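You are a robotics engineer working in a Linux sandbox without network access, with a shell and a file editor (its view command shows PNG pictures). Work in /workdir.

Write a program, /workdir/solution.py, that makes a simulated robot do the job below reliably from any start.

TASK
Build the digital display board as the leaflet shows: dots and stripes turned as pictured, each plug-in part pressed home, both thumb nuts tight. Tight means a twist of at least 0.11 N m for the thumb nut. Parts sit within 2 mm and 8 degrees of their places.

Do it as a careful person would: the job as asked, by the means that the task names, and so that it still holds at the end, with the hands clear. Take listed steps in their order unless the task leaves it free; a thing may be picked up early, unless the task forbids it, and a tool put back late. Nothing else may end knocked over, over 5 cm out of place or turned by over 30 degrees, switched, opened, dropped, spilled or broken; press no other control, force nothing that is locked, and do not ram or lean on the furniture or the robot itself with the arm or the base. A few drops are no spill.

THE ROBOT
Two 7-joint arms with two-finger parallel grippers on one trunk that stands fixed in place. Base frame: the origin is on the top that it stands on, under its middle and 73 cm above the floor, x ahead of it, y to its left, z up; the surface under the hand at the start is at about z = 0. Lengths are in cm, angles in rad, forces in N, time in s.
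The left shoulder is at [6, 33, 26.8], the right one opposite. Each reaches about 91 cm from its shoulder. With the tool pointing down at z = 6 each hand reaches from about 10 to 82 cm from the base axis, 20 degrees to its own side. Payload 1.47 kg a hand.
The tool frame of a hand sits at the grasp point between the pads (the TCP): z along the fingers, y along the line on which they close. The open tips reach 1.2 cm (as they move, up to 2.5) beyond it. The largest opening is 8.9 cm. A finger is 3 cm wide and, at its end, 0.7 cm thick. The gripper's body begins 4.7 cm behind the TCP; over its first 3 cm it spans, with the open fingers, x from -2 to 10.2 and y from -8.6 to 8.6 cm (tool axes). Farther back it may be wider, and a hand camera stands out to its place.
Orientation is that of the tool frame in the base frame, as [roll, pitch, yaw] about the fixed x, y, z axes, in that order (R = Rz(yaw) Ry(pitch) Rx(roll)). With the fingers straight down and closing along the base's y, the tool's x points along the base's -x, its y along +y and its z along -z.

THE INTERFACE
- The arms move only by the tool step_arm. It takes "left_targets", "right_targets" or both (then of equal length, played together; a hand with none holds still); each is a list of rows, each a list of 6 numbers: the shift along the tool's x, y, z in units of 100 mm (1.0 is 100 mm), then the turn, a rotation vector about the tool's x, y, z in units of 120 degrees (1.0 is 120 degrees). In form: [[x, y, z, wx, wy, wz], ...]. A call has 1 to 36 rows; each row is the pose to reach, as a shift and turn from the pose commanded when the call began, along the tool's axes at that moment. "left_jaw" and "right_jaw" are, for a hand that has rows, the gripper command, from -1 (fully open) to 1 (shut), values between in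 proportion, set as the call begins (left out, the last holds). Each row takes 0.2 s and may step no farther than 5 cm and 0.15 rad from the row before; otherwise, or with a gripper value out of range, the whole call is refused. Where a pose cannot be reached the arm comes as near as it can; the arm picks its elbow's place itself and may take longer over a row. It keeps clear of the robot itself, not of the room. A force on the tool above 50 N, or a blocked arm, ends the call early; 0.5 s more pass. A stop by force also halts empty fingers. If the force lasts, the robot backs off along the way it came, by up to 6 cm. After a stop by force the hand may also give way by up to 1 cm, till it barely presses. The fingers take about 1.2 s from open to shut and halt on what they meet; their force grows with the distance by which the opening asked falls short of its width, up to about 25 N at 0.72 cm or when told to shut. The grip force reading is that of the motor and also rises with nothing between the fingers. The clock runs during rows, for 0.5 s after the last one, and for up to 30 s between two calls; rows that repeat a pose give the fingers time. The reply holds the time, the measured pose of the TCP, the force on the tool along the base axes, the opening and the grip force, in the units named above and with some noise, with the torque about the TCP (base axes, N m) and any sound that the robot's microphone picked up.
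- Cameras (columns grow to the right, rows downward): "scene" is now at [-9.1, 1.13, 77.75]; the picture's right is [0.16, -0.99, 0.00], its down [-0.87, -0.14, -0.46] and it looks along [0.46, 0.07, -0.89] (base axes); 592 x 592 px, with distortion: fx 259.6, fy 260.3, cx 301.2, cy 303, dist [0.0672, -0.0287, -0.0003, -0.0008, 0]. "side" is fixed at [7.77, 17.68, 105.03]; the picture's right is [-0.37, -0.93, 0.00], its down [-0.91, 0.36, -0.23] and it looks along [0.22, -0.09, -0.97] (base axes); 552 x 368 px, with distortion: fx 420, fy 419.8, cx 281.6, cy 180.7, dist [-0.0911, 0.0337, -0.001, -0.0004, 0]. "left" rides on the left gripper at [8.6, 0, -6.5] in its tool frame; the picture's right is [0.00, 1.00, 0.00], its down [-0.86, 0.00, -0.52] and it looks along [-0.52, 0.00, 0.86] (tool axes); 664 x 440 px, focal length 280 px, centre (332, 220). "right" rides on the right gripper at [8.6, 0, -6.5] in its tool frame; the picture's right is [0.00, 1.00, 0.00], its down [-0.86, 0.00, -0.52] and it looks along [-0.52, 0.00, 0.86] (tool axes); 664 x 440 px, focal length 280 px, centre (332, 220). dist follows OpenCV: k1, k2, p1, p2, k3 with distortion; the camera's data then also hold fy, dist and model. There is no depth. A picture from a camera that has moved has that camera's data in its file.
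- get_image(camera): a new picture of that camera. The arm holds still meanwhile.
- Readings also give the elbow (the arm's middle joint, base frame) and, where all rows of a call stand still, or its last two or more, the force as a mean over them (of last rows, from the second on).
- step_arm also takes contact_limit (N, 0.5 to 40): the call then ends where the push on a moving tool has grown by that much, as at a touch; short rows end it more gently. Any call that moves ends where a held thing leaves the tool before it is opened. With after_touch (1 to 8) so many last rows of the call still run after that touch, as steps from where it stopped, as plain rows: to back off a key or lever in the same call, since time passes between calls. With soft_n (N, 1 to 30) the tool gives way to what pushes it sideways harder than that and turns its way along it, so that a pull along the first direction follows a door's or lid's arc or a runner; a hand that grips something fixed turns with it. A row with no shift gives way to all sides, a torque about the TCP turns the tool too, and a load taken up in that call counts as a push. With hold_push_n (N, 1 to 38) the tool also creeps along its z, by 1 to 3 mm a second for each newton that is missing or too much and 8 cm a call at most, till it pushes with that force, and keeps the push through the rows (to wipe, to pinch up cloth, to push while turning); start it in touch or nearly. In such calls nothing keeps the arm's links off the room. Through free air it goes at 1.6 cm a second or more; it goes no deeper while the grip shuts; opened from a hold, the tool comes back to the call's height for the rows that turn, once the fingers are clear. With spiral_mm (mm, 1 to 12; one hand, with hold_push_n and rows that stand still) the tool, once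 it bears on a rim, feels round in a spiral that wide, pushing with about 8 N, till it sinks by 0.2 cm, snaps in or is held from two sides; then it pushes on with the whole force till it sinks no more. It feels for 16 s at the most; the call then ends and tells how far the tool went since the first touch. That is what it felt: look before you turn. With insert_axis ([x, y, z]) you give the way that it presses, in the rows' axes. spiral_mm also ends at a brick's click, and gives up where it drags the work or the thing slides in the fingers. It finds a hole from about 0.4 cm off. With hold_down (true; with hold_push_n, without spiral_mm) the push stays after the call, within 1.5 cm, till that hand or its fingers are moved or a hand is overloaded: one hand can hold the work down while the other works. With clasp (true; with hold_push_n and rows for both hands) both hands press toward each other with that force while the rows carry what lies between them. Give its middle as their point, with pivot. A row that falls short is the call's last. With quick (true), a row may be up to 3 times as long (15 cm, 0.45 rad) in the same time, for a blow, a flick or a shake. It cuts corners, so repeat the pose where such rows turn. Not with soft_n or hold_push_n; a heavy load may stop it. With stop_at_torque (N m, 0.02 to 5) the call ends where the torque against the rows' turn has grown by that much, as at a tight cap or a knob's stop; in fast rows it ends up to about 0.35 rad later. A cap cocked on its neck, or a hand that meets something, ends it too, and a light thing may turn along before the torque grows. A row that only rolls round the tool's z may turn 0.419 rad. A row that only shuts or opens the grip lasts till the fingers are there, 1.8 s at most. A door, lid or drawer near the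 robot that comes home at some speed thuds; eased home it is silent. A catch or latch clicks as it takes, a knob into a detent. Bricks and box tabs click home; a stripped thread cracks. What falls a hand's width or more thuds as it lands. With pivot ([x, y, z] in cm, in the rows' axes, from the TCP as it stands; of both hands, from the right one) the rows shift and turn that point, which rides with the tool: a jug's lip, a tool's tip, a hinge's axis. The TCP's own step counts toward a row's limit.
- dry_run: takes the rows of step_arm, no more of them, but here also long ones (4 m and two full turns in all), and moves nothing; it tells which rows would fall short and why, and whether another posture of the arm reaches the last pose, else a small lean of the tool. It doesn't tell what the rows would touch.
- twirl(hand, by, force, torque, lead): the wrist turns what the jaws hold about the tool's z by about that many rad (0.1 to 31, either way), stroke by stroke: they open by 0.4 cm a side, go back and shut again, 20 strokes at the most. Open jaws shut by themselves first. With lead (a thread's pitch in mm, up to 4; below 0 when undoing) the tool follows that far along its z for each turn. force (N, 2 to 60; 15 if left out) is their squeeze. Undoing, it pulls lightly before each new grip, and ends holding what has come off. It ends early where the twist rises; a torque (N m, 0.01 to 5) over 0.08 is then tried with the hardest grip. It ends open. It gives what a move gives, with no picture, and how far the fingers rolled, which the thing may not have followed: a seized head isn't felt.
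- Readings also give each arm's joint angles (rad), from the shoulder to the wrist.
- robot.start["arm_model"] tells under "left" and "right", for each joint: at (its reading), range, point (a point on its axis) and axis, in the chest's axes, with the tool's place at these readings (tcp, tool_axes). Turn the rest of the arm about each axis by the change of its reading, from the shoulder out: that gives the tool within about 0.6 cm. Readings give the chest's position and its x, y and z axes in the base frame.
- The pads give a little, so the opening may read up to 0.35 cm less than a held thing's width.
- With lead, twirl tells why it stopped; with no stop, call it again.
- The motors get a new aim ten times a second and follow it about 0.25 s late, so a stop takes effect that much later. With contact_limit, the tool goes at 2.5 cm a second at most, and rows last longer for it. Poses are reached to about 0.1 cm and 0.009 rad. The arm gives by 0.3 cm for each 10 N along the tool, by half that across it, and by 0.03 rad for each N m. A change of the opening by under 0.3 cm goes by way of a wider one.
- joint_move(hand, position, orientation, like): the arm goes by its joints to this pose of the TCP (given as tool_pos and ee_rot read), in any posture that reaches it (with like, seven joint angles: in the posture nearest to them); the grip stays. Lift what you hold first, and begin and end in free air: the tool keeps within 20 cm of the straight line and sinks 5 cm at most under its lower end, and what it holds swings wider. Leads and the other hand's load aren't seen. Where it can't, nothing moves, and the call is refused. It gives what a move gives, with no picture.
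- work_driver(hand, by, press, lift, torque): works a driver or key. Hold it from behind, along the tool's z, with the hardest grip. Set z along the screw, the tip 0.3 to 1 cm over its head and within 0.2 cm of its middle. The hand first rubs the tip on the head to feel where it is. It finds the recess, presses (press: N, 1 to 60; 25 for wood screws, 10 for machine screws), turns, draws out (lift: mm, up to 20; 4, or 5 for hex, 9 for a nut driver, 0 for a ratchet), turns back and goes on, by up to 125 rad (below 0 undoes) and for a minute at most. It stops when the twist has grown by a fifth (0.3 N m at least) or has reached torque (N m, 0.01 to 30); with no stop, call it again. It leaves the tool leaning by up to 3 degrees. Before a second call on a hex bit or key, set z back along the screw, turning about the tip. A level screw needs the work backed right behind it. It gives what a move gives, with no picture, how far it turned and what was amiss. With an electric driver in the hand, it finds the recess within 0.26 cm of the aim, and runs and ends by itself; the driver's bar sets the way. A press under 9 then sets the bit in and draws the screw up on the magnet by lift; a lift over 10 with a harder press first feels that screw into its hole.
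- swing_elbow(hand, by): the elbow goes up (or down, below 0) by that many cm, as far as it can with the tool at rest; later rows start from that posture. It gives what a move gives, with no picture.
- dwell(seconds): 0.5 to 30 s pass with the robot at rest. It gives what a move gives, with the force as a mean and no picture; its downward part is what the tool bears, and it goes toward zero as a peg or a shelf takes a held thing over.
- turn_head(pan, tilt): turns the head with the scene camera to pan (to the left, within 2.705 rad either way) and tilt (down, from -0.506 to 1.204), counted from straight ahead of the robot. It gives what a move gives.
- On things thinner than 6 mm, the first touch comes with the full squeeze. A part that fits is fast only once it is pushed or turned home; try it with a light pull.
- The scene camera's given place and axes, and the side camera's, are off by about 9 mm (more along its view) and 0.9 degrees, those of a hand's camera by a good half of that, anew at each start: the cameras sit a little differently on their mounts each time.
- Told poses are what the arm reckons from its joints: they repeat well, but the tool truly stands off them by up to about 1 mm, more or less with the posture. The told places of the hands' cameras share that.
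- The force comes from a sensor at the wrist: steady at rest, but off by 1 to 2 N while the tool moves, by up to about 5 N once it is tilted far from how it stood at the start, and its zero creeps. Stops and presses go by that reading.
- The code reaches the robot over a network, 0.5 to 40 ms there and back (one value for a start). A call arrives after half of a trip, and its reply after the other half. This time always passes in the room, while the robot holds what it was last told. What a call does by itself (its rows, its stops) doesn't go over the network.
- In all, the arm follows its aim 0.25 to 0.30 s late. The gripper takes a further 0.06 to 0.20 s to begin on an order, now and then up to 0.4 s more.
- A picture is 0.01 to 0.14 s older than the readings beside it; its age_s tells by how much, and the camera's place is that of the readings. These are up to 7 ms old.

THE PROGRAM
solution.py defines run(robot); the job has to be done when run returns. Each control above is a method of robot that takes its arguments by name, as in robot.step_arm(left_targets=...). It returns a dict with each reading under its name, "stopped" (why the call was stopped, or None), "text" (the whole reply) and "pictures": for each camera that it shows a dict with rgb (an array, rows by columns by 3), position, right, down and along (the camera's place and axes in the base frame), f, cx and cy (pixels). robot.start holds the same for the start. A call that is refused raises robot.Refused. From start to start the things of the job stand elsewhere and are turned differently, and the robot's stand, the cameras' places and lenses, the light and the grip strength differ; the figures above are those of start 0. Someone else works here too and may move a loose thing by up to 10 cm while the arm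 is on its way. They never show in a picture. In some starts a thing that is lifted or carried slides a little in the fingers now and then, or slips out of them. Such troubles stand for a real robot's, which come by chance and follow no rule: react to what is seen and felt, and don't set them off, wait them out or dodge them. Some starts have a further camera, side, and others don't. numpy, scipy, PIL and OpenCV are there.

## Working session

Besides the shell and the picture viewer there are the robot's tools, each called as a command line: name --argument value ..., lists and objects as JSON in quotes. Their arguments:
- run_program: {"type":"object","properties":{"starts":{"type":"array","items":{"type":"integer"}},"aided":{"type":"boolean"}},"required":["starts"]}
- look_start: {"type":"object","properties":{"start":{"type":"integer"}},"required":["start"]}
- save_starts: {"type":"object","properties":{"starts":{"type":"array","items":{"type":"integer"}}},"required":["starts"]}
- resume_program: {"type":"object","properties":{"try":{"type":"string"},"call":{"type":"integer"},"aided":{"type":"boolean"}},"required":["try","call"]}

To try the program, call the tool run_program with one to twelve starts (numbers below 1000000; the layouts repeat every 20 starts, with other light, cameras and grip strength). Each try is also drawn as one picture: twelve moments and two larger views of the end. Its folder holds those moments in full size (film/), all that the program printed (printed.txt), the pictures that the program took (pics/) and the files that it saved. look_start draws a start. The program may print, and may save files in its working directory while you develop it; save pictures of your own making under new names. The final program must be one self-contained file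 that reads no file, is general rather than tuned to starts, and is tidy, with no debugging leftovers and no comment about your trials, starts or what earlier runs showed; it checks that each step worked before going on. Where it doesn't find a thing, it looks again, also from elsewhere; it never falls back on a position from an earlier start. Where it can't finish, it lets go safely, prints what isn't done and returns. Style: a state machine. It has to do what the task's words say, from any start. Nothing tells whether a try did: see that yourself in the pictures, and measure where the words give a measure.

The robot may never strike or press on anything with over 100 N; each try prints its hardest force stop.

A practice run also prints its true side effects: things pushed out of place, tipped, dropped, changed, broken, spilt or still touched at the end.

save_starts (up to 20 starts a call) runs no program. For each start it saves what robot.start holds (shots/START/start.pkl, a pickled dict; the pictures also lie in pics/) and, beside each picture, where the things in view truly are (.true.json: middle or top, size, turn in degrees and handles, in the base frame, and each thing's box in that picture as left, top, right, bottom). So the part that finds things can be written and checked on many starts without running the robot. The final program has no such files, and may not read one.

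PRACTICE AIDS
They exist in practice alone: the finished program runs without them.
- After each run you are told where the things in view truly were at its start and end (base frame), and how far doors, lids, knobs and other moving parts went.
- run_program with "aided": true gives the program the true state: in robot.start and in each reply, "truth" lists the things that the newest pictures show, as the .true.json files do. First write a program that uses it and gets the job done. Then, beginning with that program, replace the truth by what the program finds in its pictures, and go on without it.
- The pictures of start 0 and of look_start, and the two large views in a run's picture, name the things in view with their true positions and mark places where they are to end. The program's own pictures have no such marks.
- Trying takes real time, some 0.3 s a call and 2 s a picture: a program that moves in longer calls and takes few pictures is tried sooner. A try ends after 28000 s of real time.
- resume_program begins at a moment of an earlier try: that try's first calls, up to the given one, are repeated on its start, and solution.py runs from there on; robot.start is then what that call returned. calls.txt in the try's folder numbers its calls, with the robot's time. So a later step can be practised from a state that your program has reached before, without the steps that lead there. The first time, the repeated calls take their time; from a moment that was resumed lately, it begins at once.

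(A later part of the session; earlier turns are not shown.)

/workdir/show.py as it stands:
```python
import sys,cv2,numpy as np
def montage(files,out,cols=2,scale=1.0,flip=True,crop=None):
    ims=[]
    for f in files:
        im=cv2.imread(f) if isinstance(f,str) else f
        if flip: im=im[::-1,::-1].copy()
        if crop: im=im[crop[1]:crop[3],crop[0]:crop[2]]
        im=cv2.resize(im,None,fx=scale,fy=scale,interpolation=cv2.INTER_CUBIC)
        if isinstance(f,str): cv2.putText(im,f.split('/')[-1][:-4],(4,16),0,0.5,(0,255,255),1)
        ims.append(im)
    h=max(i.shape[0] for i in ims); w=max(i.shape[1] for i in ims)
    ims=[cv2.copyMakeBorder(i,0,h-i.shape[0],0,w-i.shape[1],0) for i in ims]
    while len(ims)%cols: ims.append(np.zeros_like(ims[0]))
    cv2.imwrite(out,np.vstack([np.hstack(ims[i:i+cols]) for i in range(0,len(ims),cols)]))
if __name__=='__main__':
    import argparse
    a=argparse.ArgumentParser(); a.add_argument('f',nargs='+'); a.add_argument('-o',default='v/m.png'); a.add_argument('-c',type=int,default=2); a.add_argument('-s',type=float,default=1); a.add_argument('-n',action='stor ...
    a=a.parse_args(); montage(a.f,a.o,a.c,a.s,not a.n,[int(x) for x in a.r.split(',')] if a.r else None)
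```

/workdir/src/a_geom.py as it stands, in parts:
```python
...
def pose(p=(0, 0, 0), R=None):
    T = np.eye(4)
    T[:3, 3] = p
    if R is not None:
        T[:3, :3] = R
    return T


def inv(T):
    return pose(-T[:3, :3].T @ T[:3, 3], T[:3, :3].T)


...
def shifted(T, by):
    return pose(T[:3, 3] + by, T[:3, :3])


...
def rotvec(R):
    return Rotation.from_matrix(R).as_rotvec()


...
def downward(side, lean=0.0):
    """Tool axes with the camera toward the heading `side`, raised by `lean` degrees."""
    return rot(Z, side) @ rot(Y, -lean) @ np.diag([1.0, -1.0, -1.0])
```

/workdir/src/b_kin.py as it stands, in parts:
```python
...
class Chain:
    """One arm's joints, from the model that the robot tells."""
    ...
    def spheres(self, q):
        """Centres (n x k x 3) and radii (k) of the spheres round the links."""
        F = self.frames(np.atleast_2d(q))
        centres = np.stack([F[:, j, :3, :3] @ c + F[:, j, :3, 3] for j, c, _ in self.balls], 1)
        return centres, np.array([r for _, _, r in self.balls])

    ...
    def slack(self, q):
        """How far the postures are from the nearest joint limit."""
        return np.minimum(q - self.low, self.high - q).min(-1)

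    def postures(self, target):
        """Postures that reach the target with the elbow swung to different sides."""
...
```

```bash
cd /workdir; df -h . | tail -1; cat > exp/lib0.py <<'E'

import pickle
class Shot:
    pass
class Rig0:
    def __init__(s,robot):
        s.robot=robot; s.r=robot.start; s.meta=[]
        s.chain={h:Chain(robot.start['arm_model'][h],np.array(robot.start['chest position'])) for h in ('left','right')}
    def T(s,h): return pose(s.r[h+'_tool_pos'],Rotation.from_euler('xyz',s.r[h+'_ee_rot']).as_matrix())
    def q(s,h): return np.array(s.r[h+'_joint angles'])
    def note(s,h,what=''):
        r=s.r
        extra=[l for l in r['text'].split('\n') if not l.startswith(('t:','left_','right_','chest','head','left joints','right joints'))]
        print(f"{r['t']:.1f} {what} {h} p={r[h+'_tool_pos']} F={r[h+'_ft_force']} M={r[h+'_ft_torque']} w={r[h+'_opening']} g={r[h+'_gripper_force']} stop={r['stopped']}",extra)
    def go(s,h,T,jaw=None,step=3,still=0,quiet=False,what='go',**kw):
        D=inv(s.T(h))@T; d=D[:3,3]; w=rotvec(D[:3,:3])
        n=int(max(np.linalg.norm(d)/step,np.linalg.norm(w)/0.13))+1
        rows=[list(d*k/n/10)+list(w*k/n/np.radians(120)) for k in range(1,n+1)]
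        rows+=[rows[-1]]*still
        if jaw is not None: kw[h+'_jaw']=jaw
        s.r=s.robot.step_arm(**{h+'_targets':rows},**kw)
        if not quiet: s.note(h,what)
    def hold(s,h,n=1,jaw=None,what='hold',**kw):
        if jaw is not None: kw[h+'_jaw']=jaw
        s.r=s.robot.step_arm(**{h+'_targets':[[0]*6]*n},**kw); s.note(h,what)
    def jump(s,h,T):
        c=s.chain[h]; Q=c.postures(T); ce,r=c.spheres(Q)
        cost=np.abs(Q[:,2])+np.abs(Q[:,4])+(np.maximum(0,(ce[:,:,1]+r).max(1)-48) if h=='left' else 0)+5*(c.slack(Q)<0.1)
        q=Q[cost.argmin()]
        s.r=s.robot.joint_move(hand=h,position=list(T[:3,3]),orientation=list(Rotation.from_matrix(T[:3,:3]).as_euler('xyz')),like=list(q))
        s.note(h,'jump'); print('   want',q.round(2),'got',s.q(h).round(2),'err',(s.T(h)[:3,3]-T[:3,3]).round(2))
    def pic(s,h,tag=''):
        r=s.robot.get_image(camera=h); p=dict(r['pictures'][h]); p.pop('rgb')
        s.meta.append(dict(p,cam=h,tag=tag,T={k:s.T(k) for k in ('left','right')},w={k:s.r[k+'_opening'] for k in ('left','right')},truth=r.get('truth')))
        pickle.dump(s.meta,open('meta.pkl','wb'))
        return r['pictures'][h]
MOUNT=pose([8.6,0,-6.45],np.array([[0,-0.8558,-0.5173],[1,0,0],[0,-0.5173,0.8558]]))
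def jaw_for(w): return float(np.clip(1-2*w/8.89,-1,1))
E
cat > exp/e1.py <<'E'
def run(robot):
    g=Rig0(robot)
    g.jump('left',pose([36,36,26],downward(180)))
    b=np.array([33.,3,0])
    g.jump('right',pose(b+[0,0,12],downward(180)))
    g.pic('right','board')
    for side,lean,off in [(180,-25,[4,5,8]),(180,-25,[4,-5,8]),(180,25,[0,0,9]),(135,0,[0,0,8]),(90,0,[3,-4,8]),(90,0,[-3,3,8]),(90,-28,[0,-4,9]),(45,0,[-2,0,9]),(0,0,[-4,0,9]),(-45,0,[-2,0,9]),(-90,0,[3,4,8]),(-90,0,[-3,-3,8]),(-90,-28,[0,4,9]),(-135,0,[0,0,8])]:
        T=pose(b+off,downward(side,lean))
        if side==135: g.go('right',pose(b+[0,0,14],downward(180))); g.jump('right',shifted(T,[0,0,5]))
        g.go('right',T); g.pic('right','board')
    # low views over the front rows
    g.go('right',pose(b+[0,0,9],downward(180)))
    for y in (-6,-1,5):
        g.go('right',pose(b+[-1.5,y,6.0],downward(180,-10))); g.pic('right','board')
    g.go('right',pose(b+[-1.5,5,12],downward(180)))
    # fingers against the plain table
    g.go('right',pose([45,-35,14],downward(180)))
    for j in (-1,-0.5,0,0.25,0.5,0.75,1):
        g.hold('right',1,j); g.pic('right','fingers')
    g.hold('right',1,-1)
    for T in [pose([36,-24,7],downward(180,-20)),pose([31,-26,5],downward(180,0)),pose([31,-26,5],downward(-135,0)),pose([34,-24,6],downward(-90,0)),pose([40,-17,6],downward(180,-15)),pose([40,-30,6],downward(180,-15))]:
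        g.go('right',T); g.pic('right','rack')
    g.go('right',pose([40,-10,18],downward(180,0)))
    # leaflet
    for p in ([57,-6,13],[56,8,12]):
        g.go('right',pose(p,downward(180,15))); g.pic('right','leaflet')
    g.go('right',pose([50,-5,25],downward(180,30)))
    g.go('right',pose([65,-6,31],downward(180,25))); g.pic('right','leaflet')
    g.go('right',pose([45,-5,31],downward(180,0)))
    def views(h,p,sides,lean=0,z=3.6):
        for i,sd in enumerate(sides):
            T=pose(np.array([p[0],p[1],z])-2.5*downward(sd)[:,0],downward(sd,lean))
            if i==0: g.jump(h,shifted(T,[0,0,9]))
            g.go(h,T); g.pic(h,'part')
        g.go(h,shifted(T,[0,0,10]))
    views('right',[45.2,5.3],[180,-135])
    views('right',[44.6,12.4],[180,-135])
    views('right',[23.9,9.3],[180,-135,-90],z=5)
    views('right',[22.3,16.5],[-135,-90,-20])
    views('right',[19.3,21.4],[-90,-30])
    views('right',[45.7,-14.6],[180,-90])
    views('right',[19.5,-11],[180,90,0])
    g.jump('right',pose([36,-33,26],downward(180)))
    views('left',[46.2,40.4],[-150,-90,-30])
    views('left',[40.1,38.7],[-150,-90])
    views('left',[31.7,37.8],[-120,-60,0],z=4.6)
    views('left',[25.1,36.6],[-60,0,60],z=4.6)
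    g.jump('left',pose([38,26,12],downward(170,-20))); g.pic('left','foam')
    g.jump('left',pose([32,22,12],downward(-90,-20))); g.pic('left','foam')
E
cat > mk.sh <<'E'
#!/bin/bash
cat src/a_geom.py src/b_kin.py exp/lib0.py "$@" > solution.py
E
chmod +x mk.sh; ./mk.sh exp/e1.py
```

```text
/dev/vda        252G  1.5G   80G   2% /
```

run_program --starts '[0]' --aided true

```text
start 0: the program crashed; ended at 112 s after 107 calls; force stops 0; side effects: none; picture: runs/003_start0/film.png
truly, at the start (base frame, cm): coin cell middle [29.8, -28.6, 2.0], turned -90.0 degrees; red window pane middle [38.8, -23.3, 2.1], turned -90.0 degrees; digit module middle [40.1, 38.7, 0.7], turned 132.0 degrees; digit module middle [30.6, 32.3, 1.8], turned 131.0 degrees; digit module middle [31.3, 44.1, 0.7], turned 129.0 degrees; digit module middle [22.3, 16.5, 0.7], turned 103.0 degrees; colon module middle [46.2, 40.4, 0.7], turned 153.0 degrees; long chip middle [19.3, 21.4, 0.5], turned -153.0 degrees; short chip middle [44.6, 12.4, 0.5], turned 86.0 degrees; blue capacitor middle [25.1, 36.6, 0.7], turned -178.0 degrees; brown capacitor middle [23.9, 9.3, 0.5], turned 118.0 degrees; orange relay middle [31.7, 37.8, 1.0], turned 57.0 degrees; buzzer module middle [45.2, 5.3, 0.8], turned -37.0 degrees; white fuse middle [29.7, -23.7, 2.0], turned -90.0 degrees; red button cap middle [45.7, -14.6, 0.5], turned 132.0 degrees; yellow button cap middle [58.3, -21.4, 0.5], turned 74.0 degrees
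truly, at the end (base frame, cm): white spacer middle [18.3, 11.7, 0.9], turned -7.0 degrees; red window pane middle [38.8, -23.3, 2.1], turned -90.0 degrees; digit module middle [40.1, 38.7, 0.7], turned 132.0 degrees; digit module middle [30.6, 32.3, 1.8], turned 131.0 degrees; digit module middle [31.3, 44.1, 0.7], turned 129.0 degrees; digit module middle [22.3, 16.5, 0.7], turned 103.0 degrees; colon module middle [46.2, 40.4, 0.7], turned 153.0 degrees; long chip middle [19.3, 21.4, 0.5], turned -153.0 degrees; short chip middle [44.6, 12.4, 0.5], turned 86.0 degrees; blue capacitor middle [25.1, 36.6, 0.7], turned -178.0 degrees; brown capacitor middle [23.9, 9.3, 0.5], turned 118.0 degrees; orange relay middle [31.7, 37.8, 1.0], turned 57.0 degrees; buzzer module middle [45.2, 5.3, 0.8], turned -37.0 degrees; white fuse middle [29.7, -23.7, 2.0], turned -90.0 degrees; red button cap middle [45.7, -14.6, 0.5], turned 132.0 degrees; yellow button cap middle [58.3, -21.4, 0.5], turned 74.0 degrees
2.02] got [ 1.15  0.11 -0.03  2.18  0.    0.85 -2.02] err [-0.01 -0.02 -0.04]
96.6 go right p=[26.36, 9.37, 5.06] F=[-0.3, 0.4, -0.4] M=[-0.07, -0.06, 0.01] w=8.88 g=0.0 stop=None []
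98.6 go right p=[25.73, 11.06, 4.98] F=[0.2, 1.0, -0.5] M=[-0.15, 0.02, 0.0] w=8.88 g=0.1 stop=None []
100.6 go right p=[23.9, 11.81, 4.99] F=[-0.2, 0.2, -0.6] M=[-0.05, -0.04, 0.01] w=8.88 g=0.0 stop=None []
102.1 go right p=[23.93, 11.84, 15.03] F=[-0.1, 0.5, -0.2] M=[-0.08, -0.04, 0.0] w=8.88 g=0.1 stop=None []
104.4 jump right p=[24.09, 18.29, 12.63] F=[-0.5, 0.2, 0.0] M=[-0.04, -0.08, 0.01] w=8.88 g=0.0 stop=None []
   want [ 1.23  0.35 -0.    1.89 -0.    0.9  -2.7 ] got [ 1.19  0.35  0.05  1.88 -0.02  0.9  -2.68] err [0.02 0.02 0.03]
105.8 go right p=[24.05, 18.22, 3.57] F=[-0.2, 0.1, -0.4] M=[-0.02, -0.03, 0.01] w=8.88 g=0.1 stop=None []
107.8 go right p=[22.29, 19.08, 3.63] F=[-0.2, 0.8, -0.2] M=[-0.12, -0.03, 0.01] w=8.88 g=0.1 stop=None []
110.0 go right p=[21.54, 18.41, 3.57] F=[0.1, 0.1, -0.6] M=[-0.03, 0.01, 0.0] w=8.88 g=0.0 stop=None ['right hand out of reach, approached as far as the arm can: row 4 (row 4: joint 7 at its end (1 is at the shoulder); short by 0.3 cm and 0.105 rad)']
111.7 go right p=[21.63, 18.41, 3.54] F=[-0.3, 0.7, -0.8] M=[-0.12, -0.06, -0.01] w=8.88 g=0.1 stop=None ['right hand out of reach, approached as far as the arm can: row 1 (row 1: joint 7 at its end (1 is at the shoulder); short by 1.5 cm and 0.122 rad)']
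Traceback (most recent call last):
  File "solution.py", line 234, in run
    views('right',[19.3,21.4],[-90,-30])
    ~~~~~^^^^^^^^^^^^^^^^^^^^^^^^^^^^^^^
  File "solution.py", line 227, in views
    if i==0: g.jump(h,shifted(T,[0,0,9]))
             ~~~~~~^^^^^^^^^^^^^^^^^^^^^^
  File "solution.py", line 186, in jump
    s.r=s.robot.joint_move(hand=h,position=list(T[:3,3]),orientation=list(Rotation.from_matrix(T[:3,:3]).as_euler('xyz')),like=list(q))
        ~~~~~~~~~~~~~~~~~~^^^^^^^^^^^^^^^^^^^^^^^^^^^^^^^^^^^^^^^^^^^^^^^^^^^^^^^^^^^^^^^^^^^^^^^^^^^^^^^^^^^^^^^^^^^^^^^^^^^^^^^^^^^^^
Refused: it found no way there; nothing moved
```

```bash
cd /workdir; cut -c1-200 runs/003_start0/printed.txt | head -24; cat > dev.py <<'E'
import pickle,glob,cv2,numpy as np,os
def load(run):
    d=glob.glob(f'/workdir/runs/{run:03d}_*')[0]
    meta=pickle.load(open(d+'/meta.pkl','rb'))
    files=[f for f in sorted(glob.glob(d+'/pics/*.png'),key=lambda f:int(os.path.basename(f).split('_')[0])) if not os.path.basename(f).startswith('000')]
    assert len(files)==len(meta),(len(files),len(meta))
    for m,f in zip(meta,files): m['file']=f; m['rgb']=cv2.imread(f)[:,:,::-1].copy()
    return meta
E
python3 - <<'E'
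exec(open('src/a_geom.py').read())
from dev import *
from show import montage
M=load(3)
Ms=[]
for i,m in enumerate(M):
    C=pose(m['position'],np.array([m['right'],m['down'],m['along']]).T)
    Ms.append(inv(m['T'][m['cam']])@C)
print([(i,m['tag']) for i,m in enumerate(M)])
print(np.mean(Ms,0).round(4),np.std(Ms,0).round(4))
montage([M[i]['file'] for i in (15,16,17,7)],'v/m.png',2,1.5)
montage([M[i]['file'] for i in range(len(M)) if M[i]['tag']=='leaflet'],'v/m2.png',2,1.4)
E
```

```text
6.7 jump left p=[36.02, 35.98, 26.0] F=[-0.2, 0.0, 0.1] M=[-0.01, -0.03, 0.0] w=8.88 g=0.1 stop=None []
   want [-0.46 -0.64  0.29  2.49  0.18  1.28  2.87] got [-0.47 -0.64  0.3   2.49  0.18  1.27  2.86] err [ 0.02 -0.02  0.  ]
8.1 jump right p=[32.99, 3.03, 11.96] F=[-0.3, -0.1, 0.3] M=[0.03, -0.06, 0.01] w=8.88 g=0.0 stop=None []
   want [ 0.93  0.09 -0.    2.27 -0.    0.78 -2.21] got [ 0.79  0.09  0.13  2.27 -0.02  0.78 -2.2 ] err [-0.01  0.03 -0.04]
9.5 go right p=[37.09, 7.94, 8.09] F=[-0.3, -0.1, 0.6] M=[0.03, 0.02, 0.0] w=8.88 g=0.1 stop=None []
11.1 go right p=[36.94, -1.93, 7.93] F=[-0.7, 0.3, 0.8] M=[-0.04, -0.07, -0.01] w=8.88 g=0.0 stop=None []
13.3 go right p=[33.02, 3.04, 9.07] F=[0.8, -0.3, -0.2] M=[0.02, 0.11, -0.01] w=8.88 g=0.1 stop=None []
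14.7 go right p=[32.93, 2.97, 14.0] F=[-0.1, 0.1, 0.0] M=[-0.01, -0.03, 0.01] w=8.88 g=0.0 stop=None []
16.4 jump right p=[33.0, 3.05, 12.99] F=[0.0, 0.0, -0.1] M=[0.0, -0.02, 0.0] w=8.88 g=0.1 stop=None []
   want [ 0.93  0.07 -0.    2.26 -0.    0.81 -1.43] got [ 0.91  0.07  0.02  2.26 -0.    0.81 -1.42] err [ 0.    0.05 -0.01]
17.4 go right p=[32.98, 2.98, 7.99] F=[0.3, 0.5, 0.0] M=[-0.07, 0.04, 0.0] w=8.88 g=0.0 stop=None []
19.4 go right p=[36.06, -1.07, 8.0] F=[0.3, 0.5, -0.2] M=[-0.08, 0.04, 0.01] w=8.88 g=0.2 stop=None []
20.9 go right p=[29.96, 6.11, 8.0] F=[0.3, 0.2, 0.4] M=[-0.02, 0.03, 0.0] w=8.88 g=0.0 stop=None []
22.4 go right p=[33.01, -1.01, 9.04] F=[0.1, -0.9, -1.5] M=[0.01, 0.01, 0.0] w=8.88 g=0.2 stop=None []
24.7 go right p=[30.95, 2.92, 8.94] F=[0.2, 0.2, -0.5] M=[-0.04, 0.02, 0.0] w=8.88 g=0.0 stop=None []
26.8 go right p=[29.06, 3.03, 9.03] F=[-0.3, 0.0, -0.2] M=[0.0, -0.05, 0.0] w=8.88 g=0.0 stop=None []
28.8 go right p=[31.02, 3.0, 8.98] F=[0.0, 0.3, 0.2] M=[-0.05, -0.02, -0.01] w=8.88 g=0.0 stop=None []
30.9 go right p=[35.98, 7.04, 8.05] F=[0.2, 0.2, -0.2] M=[-0.02, 0.02, 0.0] w=8.88 g=0.1 stop=None []
32.3 go right p=[29.94, -0.08, 7.98] F=[0.0, 0.6, -0.1] M=[-0.1, 0.0, 0.01] w=8.88 g=0.0 stop=None []
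33.8 go right p=[33.09, 7.02, 9.01] F=[0.6, 0.7, 0.7] M=[-0.14, 0.07, 0.04] w=8.88 g=0.1 stop=None []
36.1 go right p=[33.02, 2.95, 8.0] F=[0.4, 0.2, -0.6] M=[-0.03, 0.05, 0.0] w=8.88 g=0.0 stop=None []
38.1 go right p=[32.92, 3.09, 8.7] F=[0.0, 0.0, -0.1] M=[0.0, 0.0, 0.01] w=8.88 g=0.1 stop=None ["right hand out of reach, approached as far as the arm can: row 6 (row 6: the arm would meet the robot'
38.9 go right p=[32.93, 3.05, 8.68] F=[0.0, 0.0, -0.5] M=[-0.01, -0.01, 0.0] w=8.88 g=0.1 stop=None ["right hand out of reach, approached as far as the arm can: row 1 (row 1: the arm would meet the ro
39.7 go right p=[32.93, 3.05, 8.68] F=[-0.3, 0.2, -0.6] M=[-0.04, -0.05, 0.0] w=8.88 g=0.0 stop=None ["right hand out of reach, approached as far as the arm can: row 1 (row 1: the arm would meet the r
[(0, 'board'), (1, 'board'), (2, 'board'), (3, 'board'), (4, 'board'), (5, 'board'), (6, 'board'), (7, 'board'), (8, 'board'), (9, 'board'), (10, 'board'), (11, 'board'), (12, 'board'), (13, 'board'), (14, 'board'), (15, 'board'), (16, 'board'), (17, 'board'), (18, 'fingers'), (19, 'fingers'), (20, 'fingers'), (21, 'fingers'), (22, 'fingers'), (23, 'fingers'), (24, 'fingers'), (25, 'rack'), (26, 'rack'), (27, 'rack'), (28, 'rack'), (29, 'rack'), (30, 'rack'), (31, 'leaflet'), (32, 'leaflet'), (33, 'leaflet'), (34, 'part'), (35, 'part'), (36, 'part'), (37, 'part'), (38, 'part'), (39, 'part'), (40, 'part'), (41, 'part'), (42, 'part'), (43, 'part')]
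[[ 1.3000e-03 -8.5550e-01 -5.1770e-01  8.6049e+00]
 [ 1.0000e+00  1.3000e-03  4.0000e-04 -6.3000e-03]
 [ 3.0000e-04 -5.1770e-01  8.5550e-01 -6.4046e+00]
 [ 0.0000e+00  0.0000e+00  0.0000e+00  1.0000e+00]] [[0.0007 0.0006 0.0011 0.0356]
 [0.     0.0009 0.0011 0.0202]
 [0.0012 0.0011 0.0006 0.0261]
 [0.     0.     0.     0.    ]]
```

View /workdir/v/m.png

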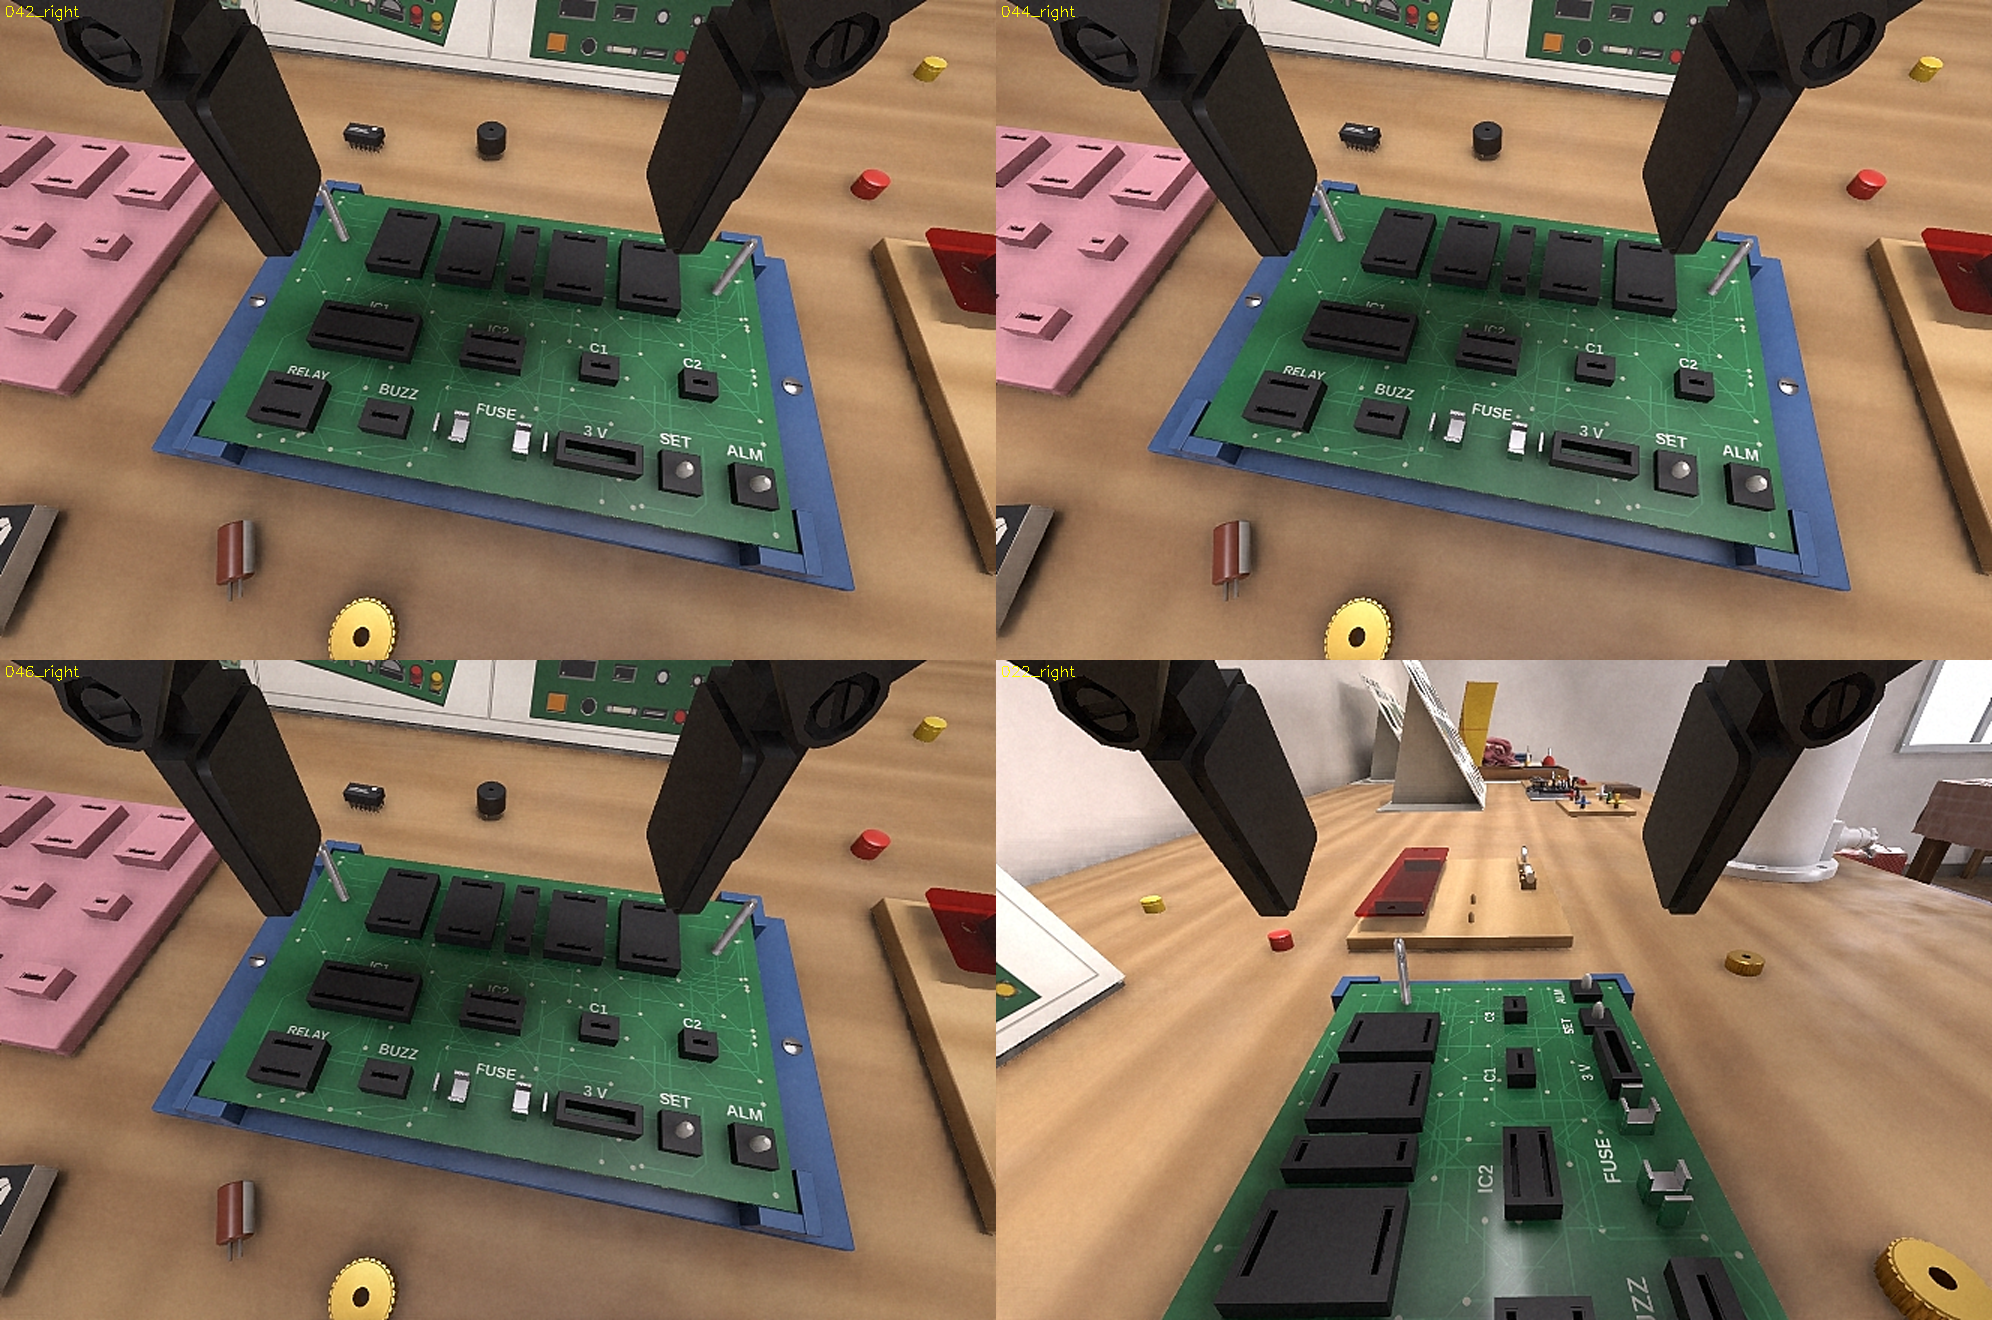

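View /workdir/v/m2.png

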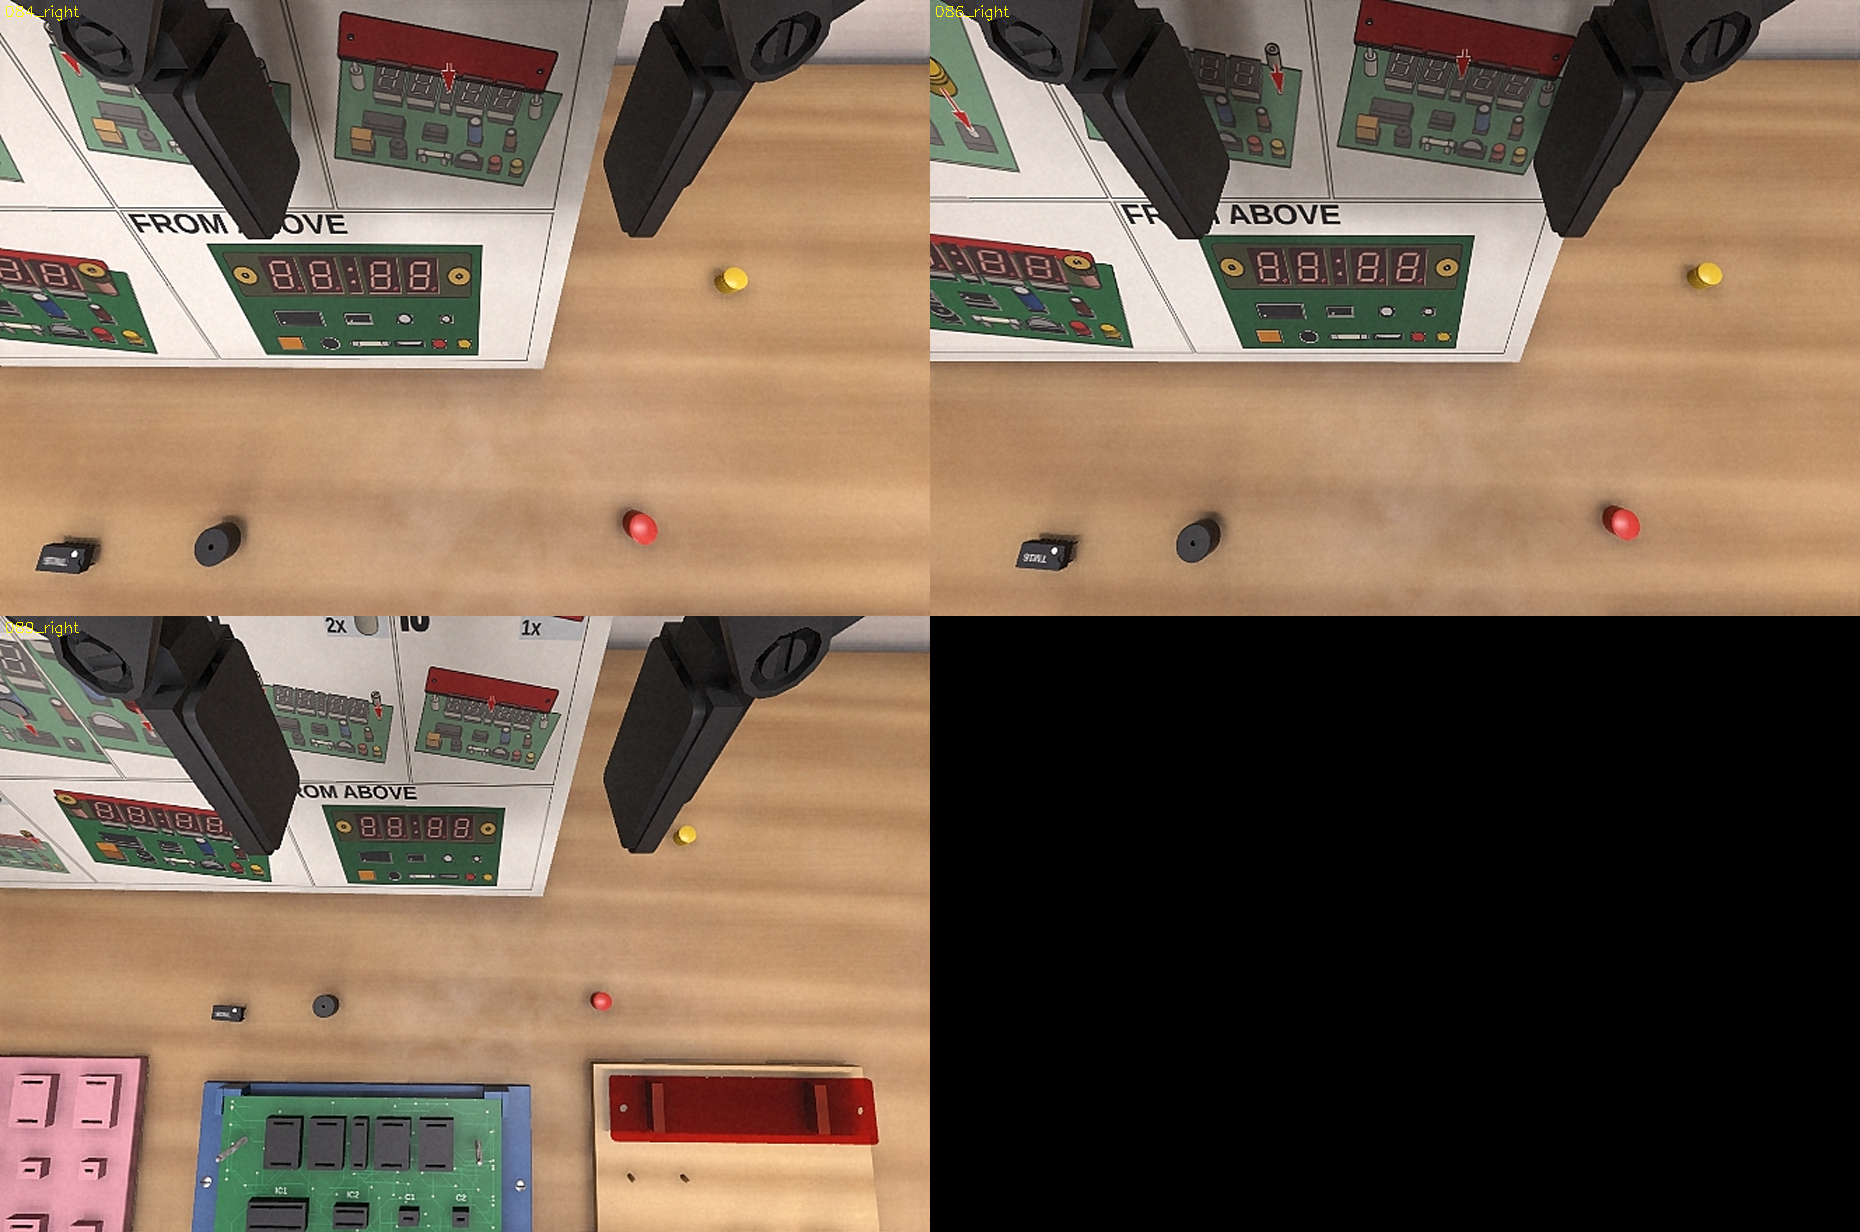

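```bash
cd /workdir; grep -n "out of reach" runs/003_start0/printed.txt | sed -e 's/F=.*stop=None//' | cut -c1-330; python3 - <<'E'
exec(open('src/a_geom.py').read())
from dev import *
from show import montage
M=load(3)
def crop(m,P,h=45,k=4):
    d=np.array(P)-m['position']; z=d@m['along']; u=332+280*(d@m['right'])/z; v=220+280*(d@m['down'])/z
    im=cv2.getRectSubPix(m['rgb'][:,:,::-1].copy(),(2*h,2*h),(u,v))[::-1,::-1]
    return cv2.resize(im,None,fx=k,fy=k,interpolation=cv2.INTER_CUBIC)
L=[(34,[45.2,5.3,.7]),(35,[45.2,5.3,.7]),(36,[44.6,12.4,.5]),(37,[44.6,12.4,.5]),(38,[23.9,9.3,.5]),(39,[23.9,9.3,.5]),(40,[23.9,9.3,.5]),(41,[22.3,16.5,.7]),(42,[22.3,16.5,.7]),(41,[19.3,21.4,.5]),(42,[19.3,21.4,.5]),(42,[18.3,11.7,.9])]
montage([crop(M[i],P,55,3.4) for i,P in L],'v/m.png',4,1,False)
montage([M[i]['file'] for i in (26,27,28,24)],'v/m2.png',2,1.2)
E
```

```text
22:38.1 go right p=[32.92, 3.09, 8.7]  ["right hand out of reach, approached as far as the arm can: row 6 (row 6: the arm would meet the robot's body; short by 0.1 cm and 0.07 rad)"]
23:38.9 go right p=[32.93, 3.05, 8.68]  ["right hand out of reach, approached as far as the arm can: row 1 (row 1: the arm would meet the robot's body; short by 2.3 cm and 0.087 rad)"]
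24:39.7 go right p=[32.93, 3.05, 8.68]  ["right hand out of reach, approached as far as the arm can: row 1 (row 1: the arm would meet the robot's body; short by 1.6 cm and 0.122 rad)"]
25:40.5 go right p=[32.93, 3.05, 8.68]  ["right hand out of reach, approached as far as the arm can: row 1 (row 1: the arm would meet the robot's body; short by 2.9 cm and 0.122 rad)"]
26:41.4 go right p=[32.94, 3.05, 8.68]  ["right hand out of reach, approached as far as the arm can: row 1 (row 1: the arm would meet the robot's body; short by 2.0 cm and 0.07 rad)"]
44:72.0 go right p=[56.77, -3.5, 12.74]  ['right hand out of reach, approached as far as the arm can: row 1 (row 1: joint 7 at its end (1 is at the shoulder); short by 0.3 cm and 0.0 rad)']
45:73.4 go right p=[52.56, -4.33, 20.05]  ['right hand out of reach, approached as far as the arm can: row 4 (row 4: joint 7 at its end (1 is at the shoulder); short by 2.8 cm and 0.052 rad)']
46:74.2 go right p=[52.66, -4.29, 20.13]  ['right hand out of reach, approached as far as the arm can: row 1 (row 1: joint 7 at its end (1 is at the shoulder); short by 2.6 cm and 0.0 rad)']
68:110.0 go right p=[21.54, 18.41, 3.57]  ['right hand out of reach, approached as far as the arm can: row 4 (row 4: joint 7 at its end (1 is at the shoulder); short by 0.3 cm and 0.105 rad)']
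69:111.7 go right p=[21.63, 18.41, 3.54]  ['right hand out of reach, approached as far as the arm can: row 1 (row 1: joint 7 at its end (1 is at the shoulder); short by 1.5 cm and 0.122 rad)']
```

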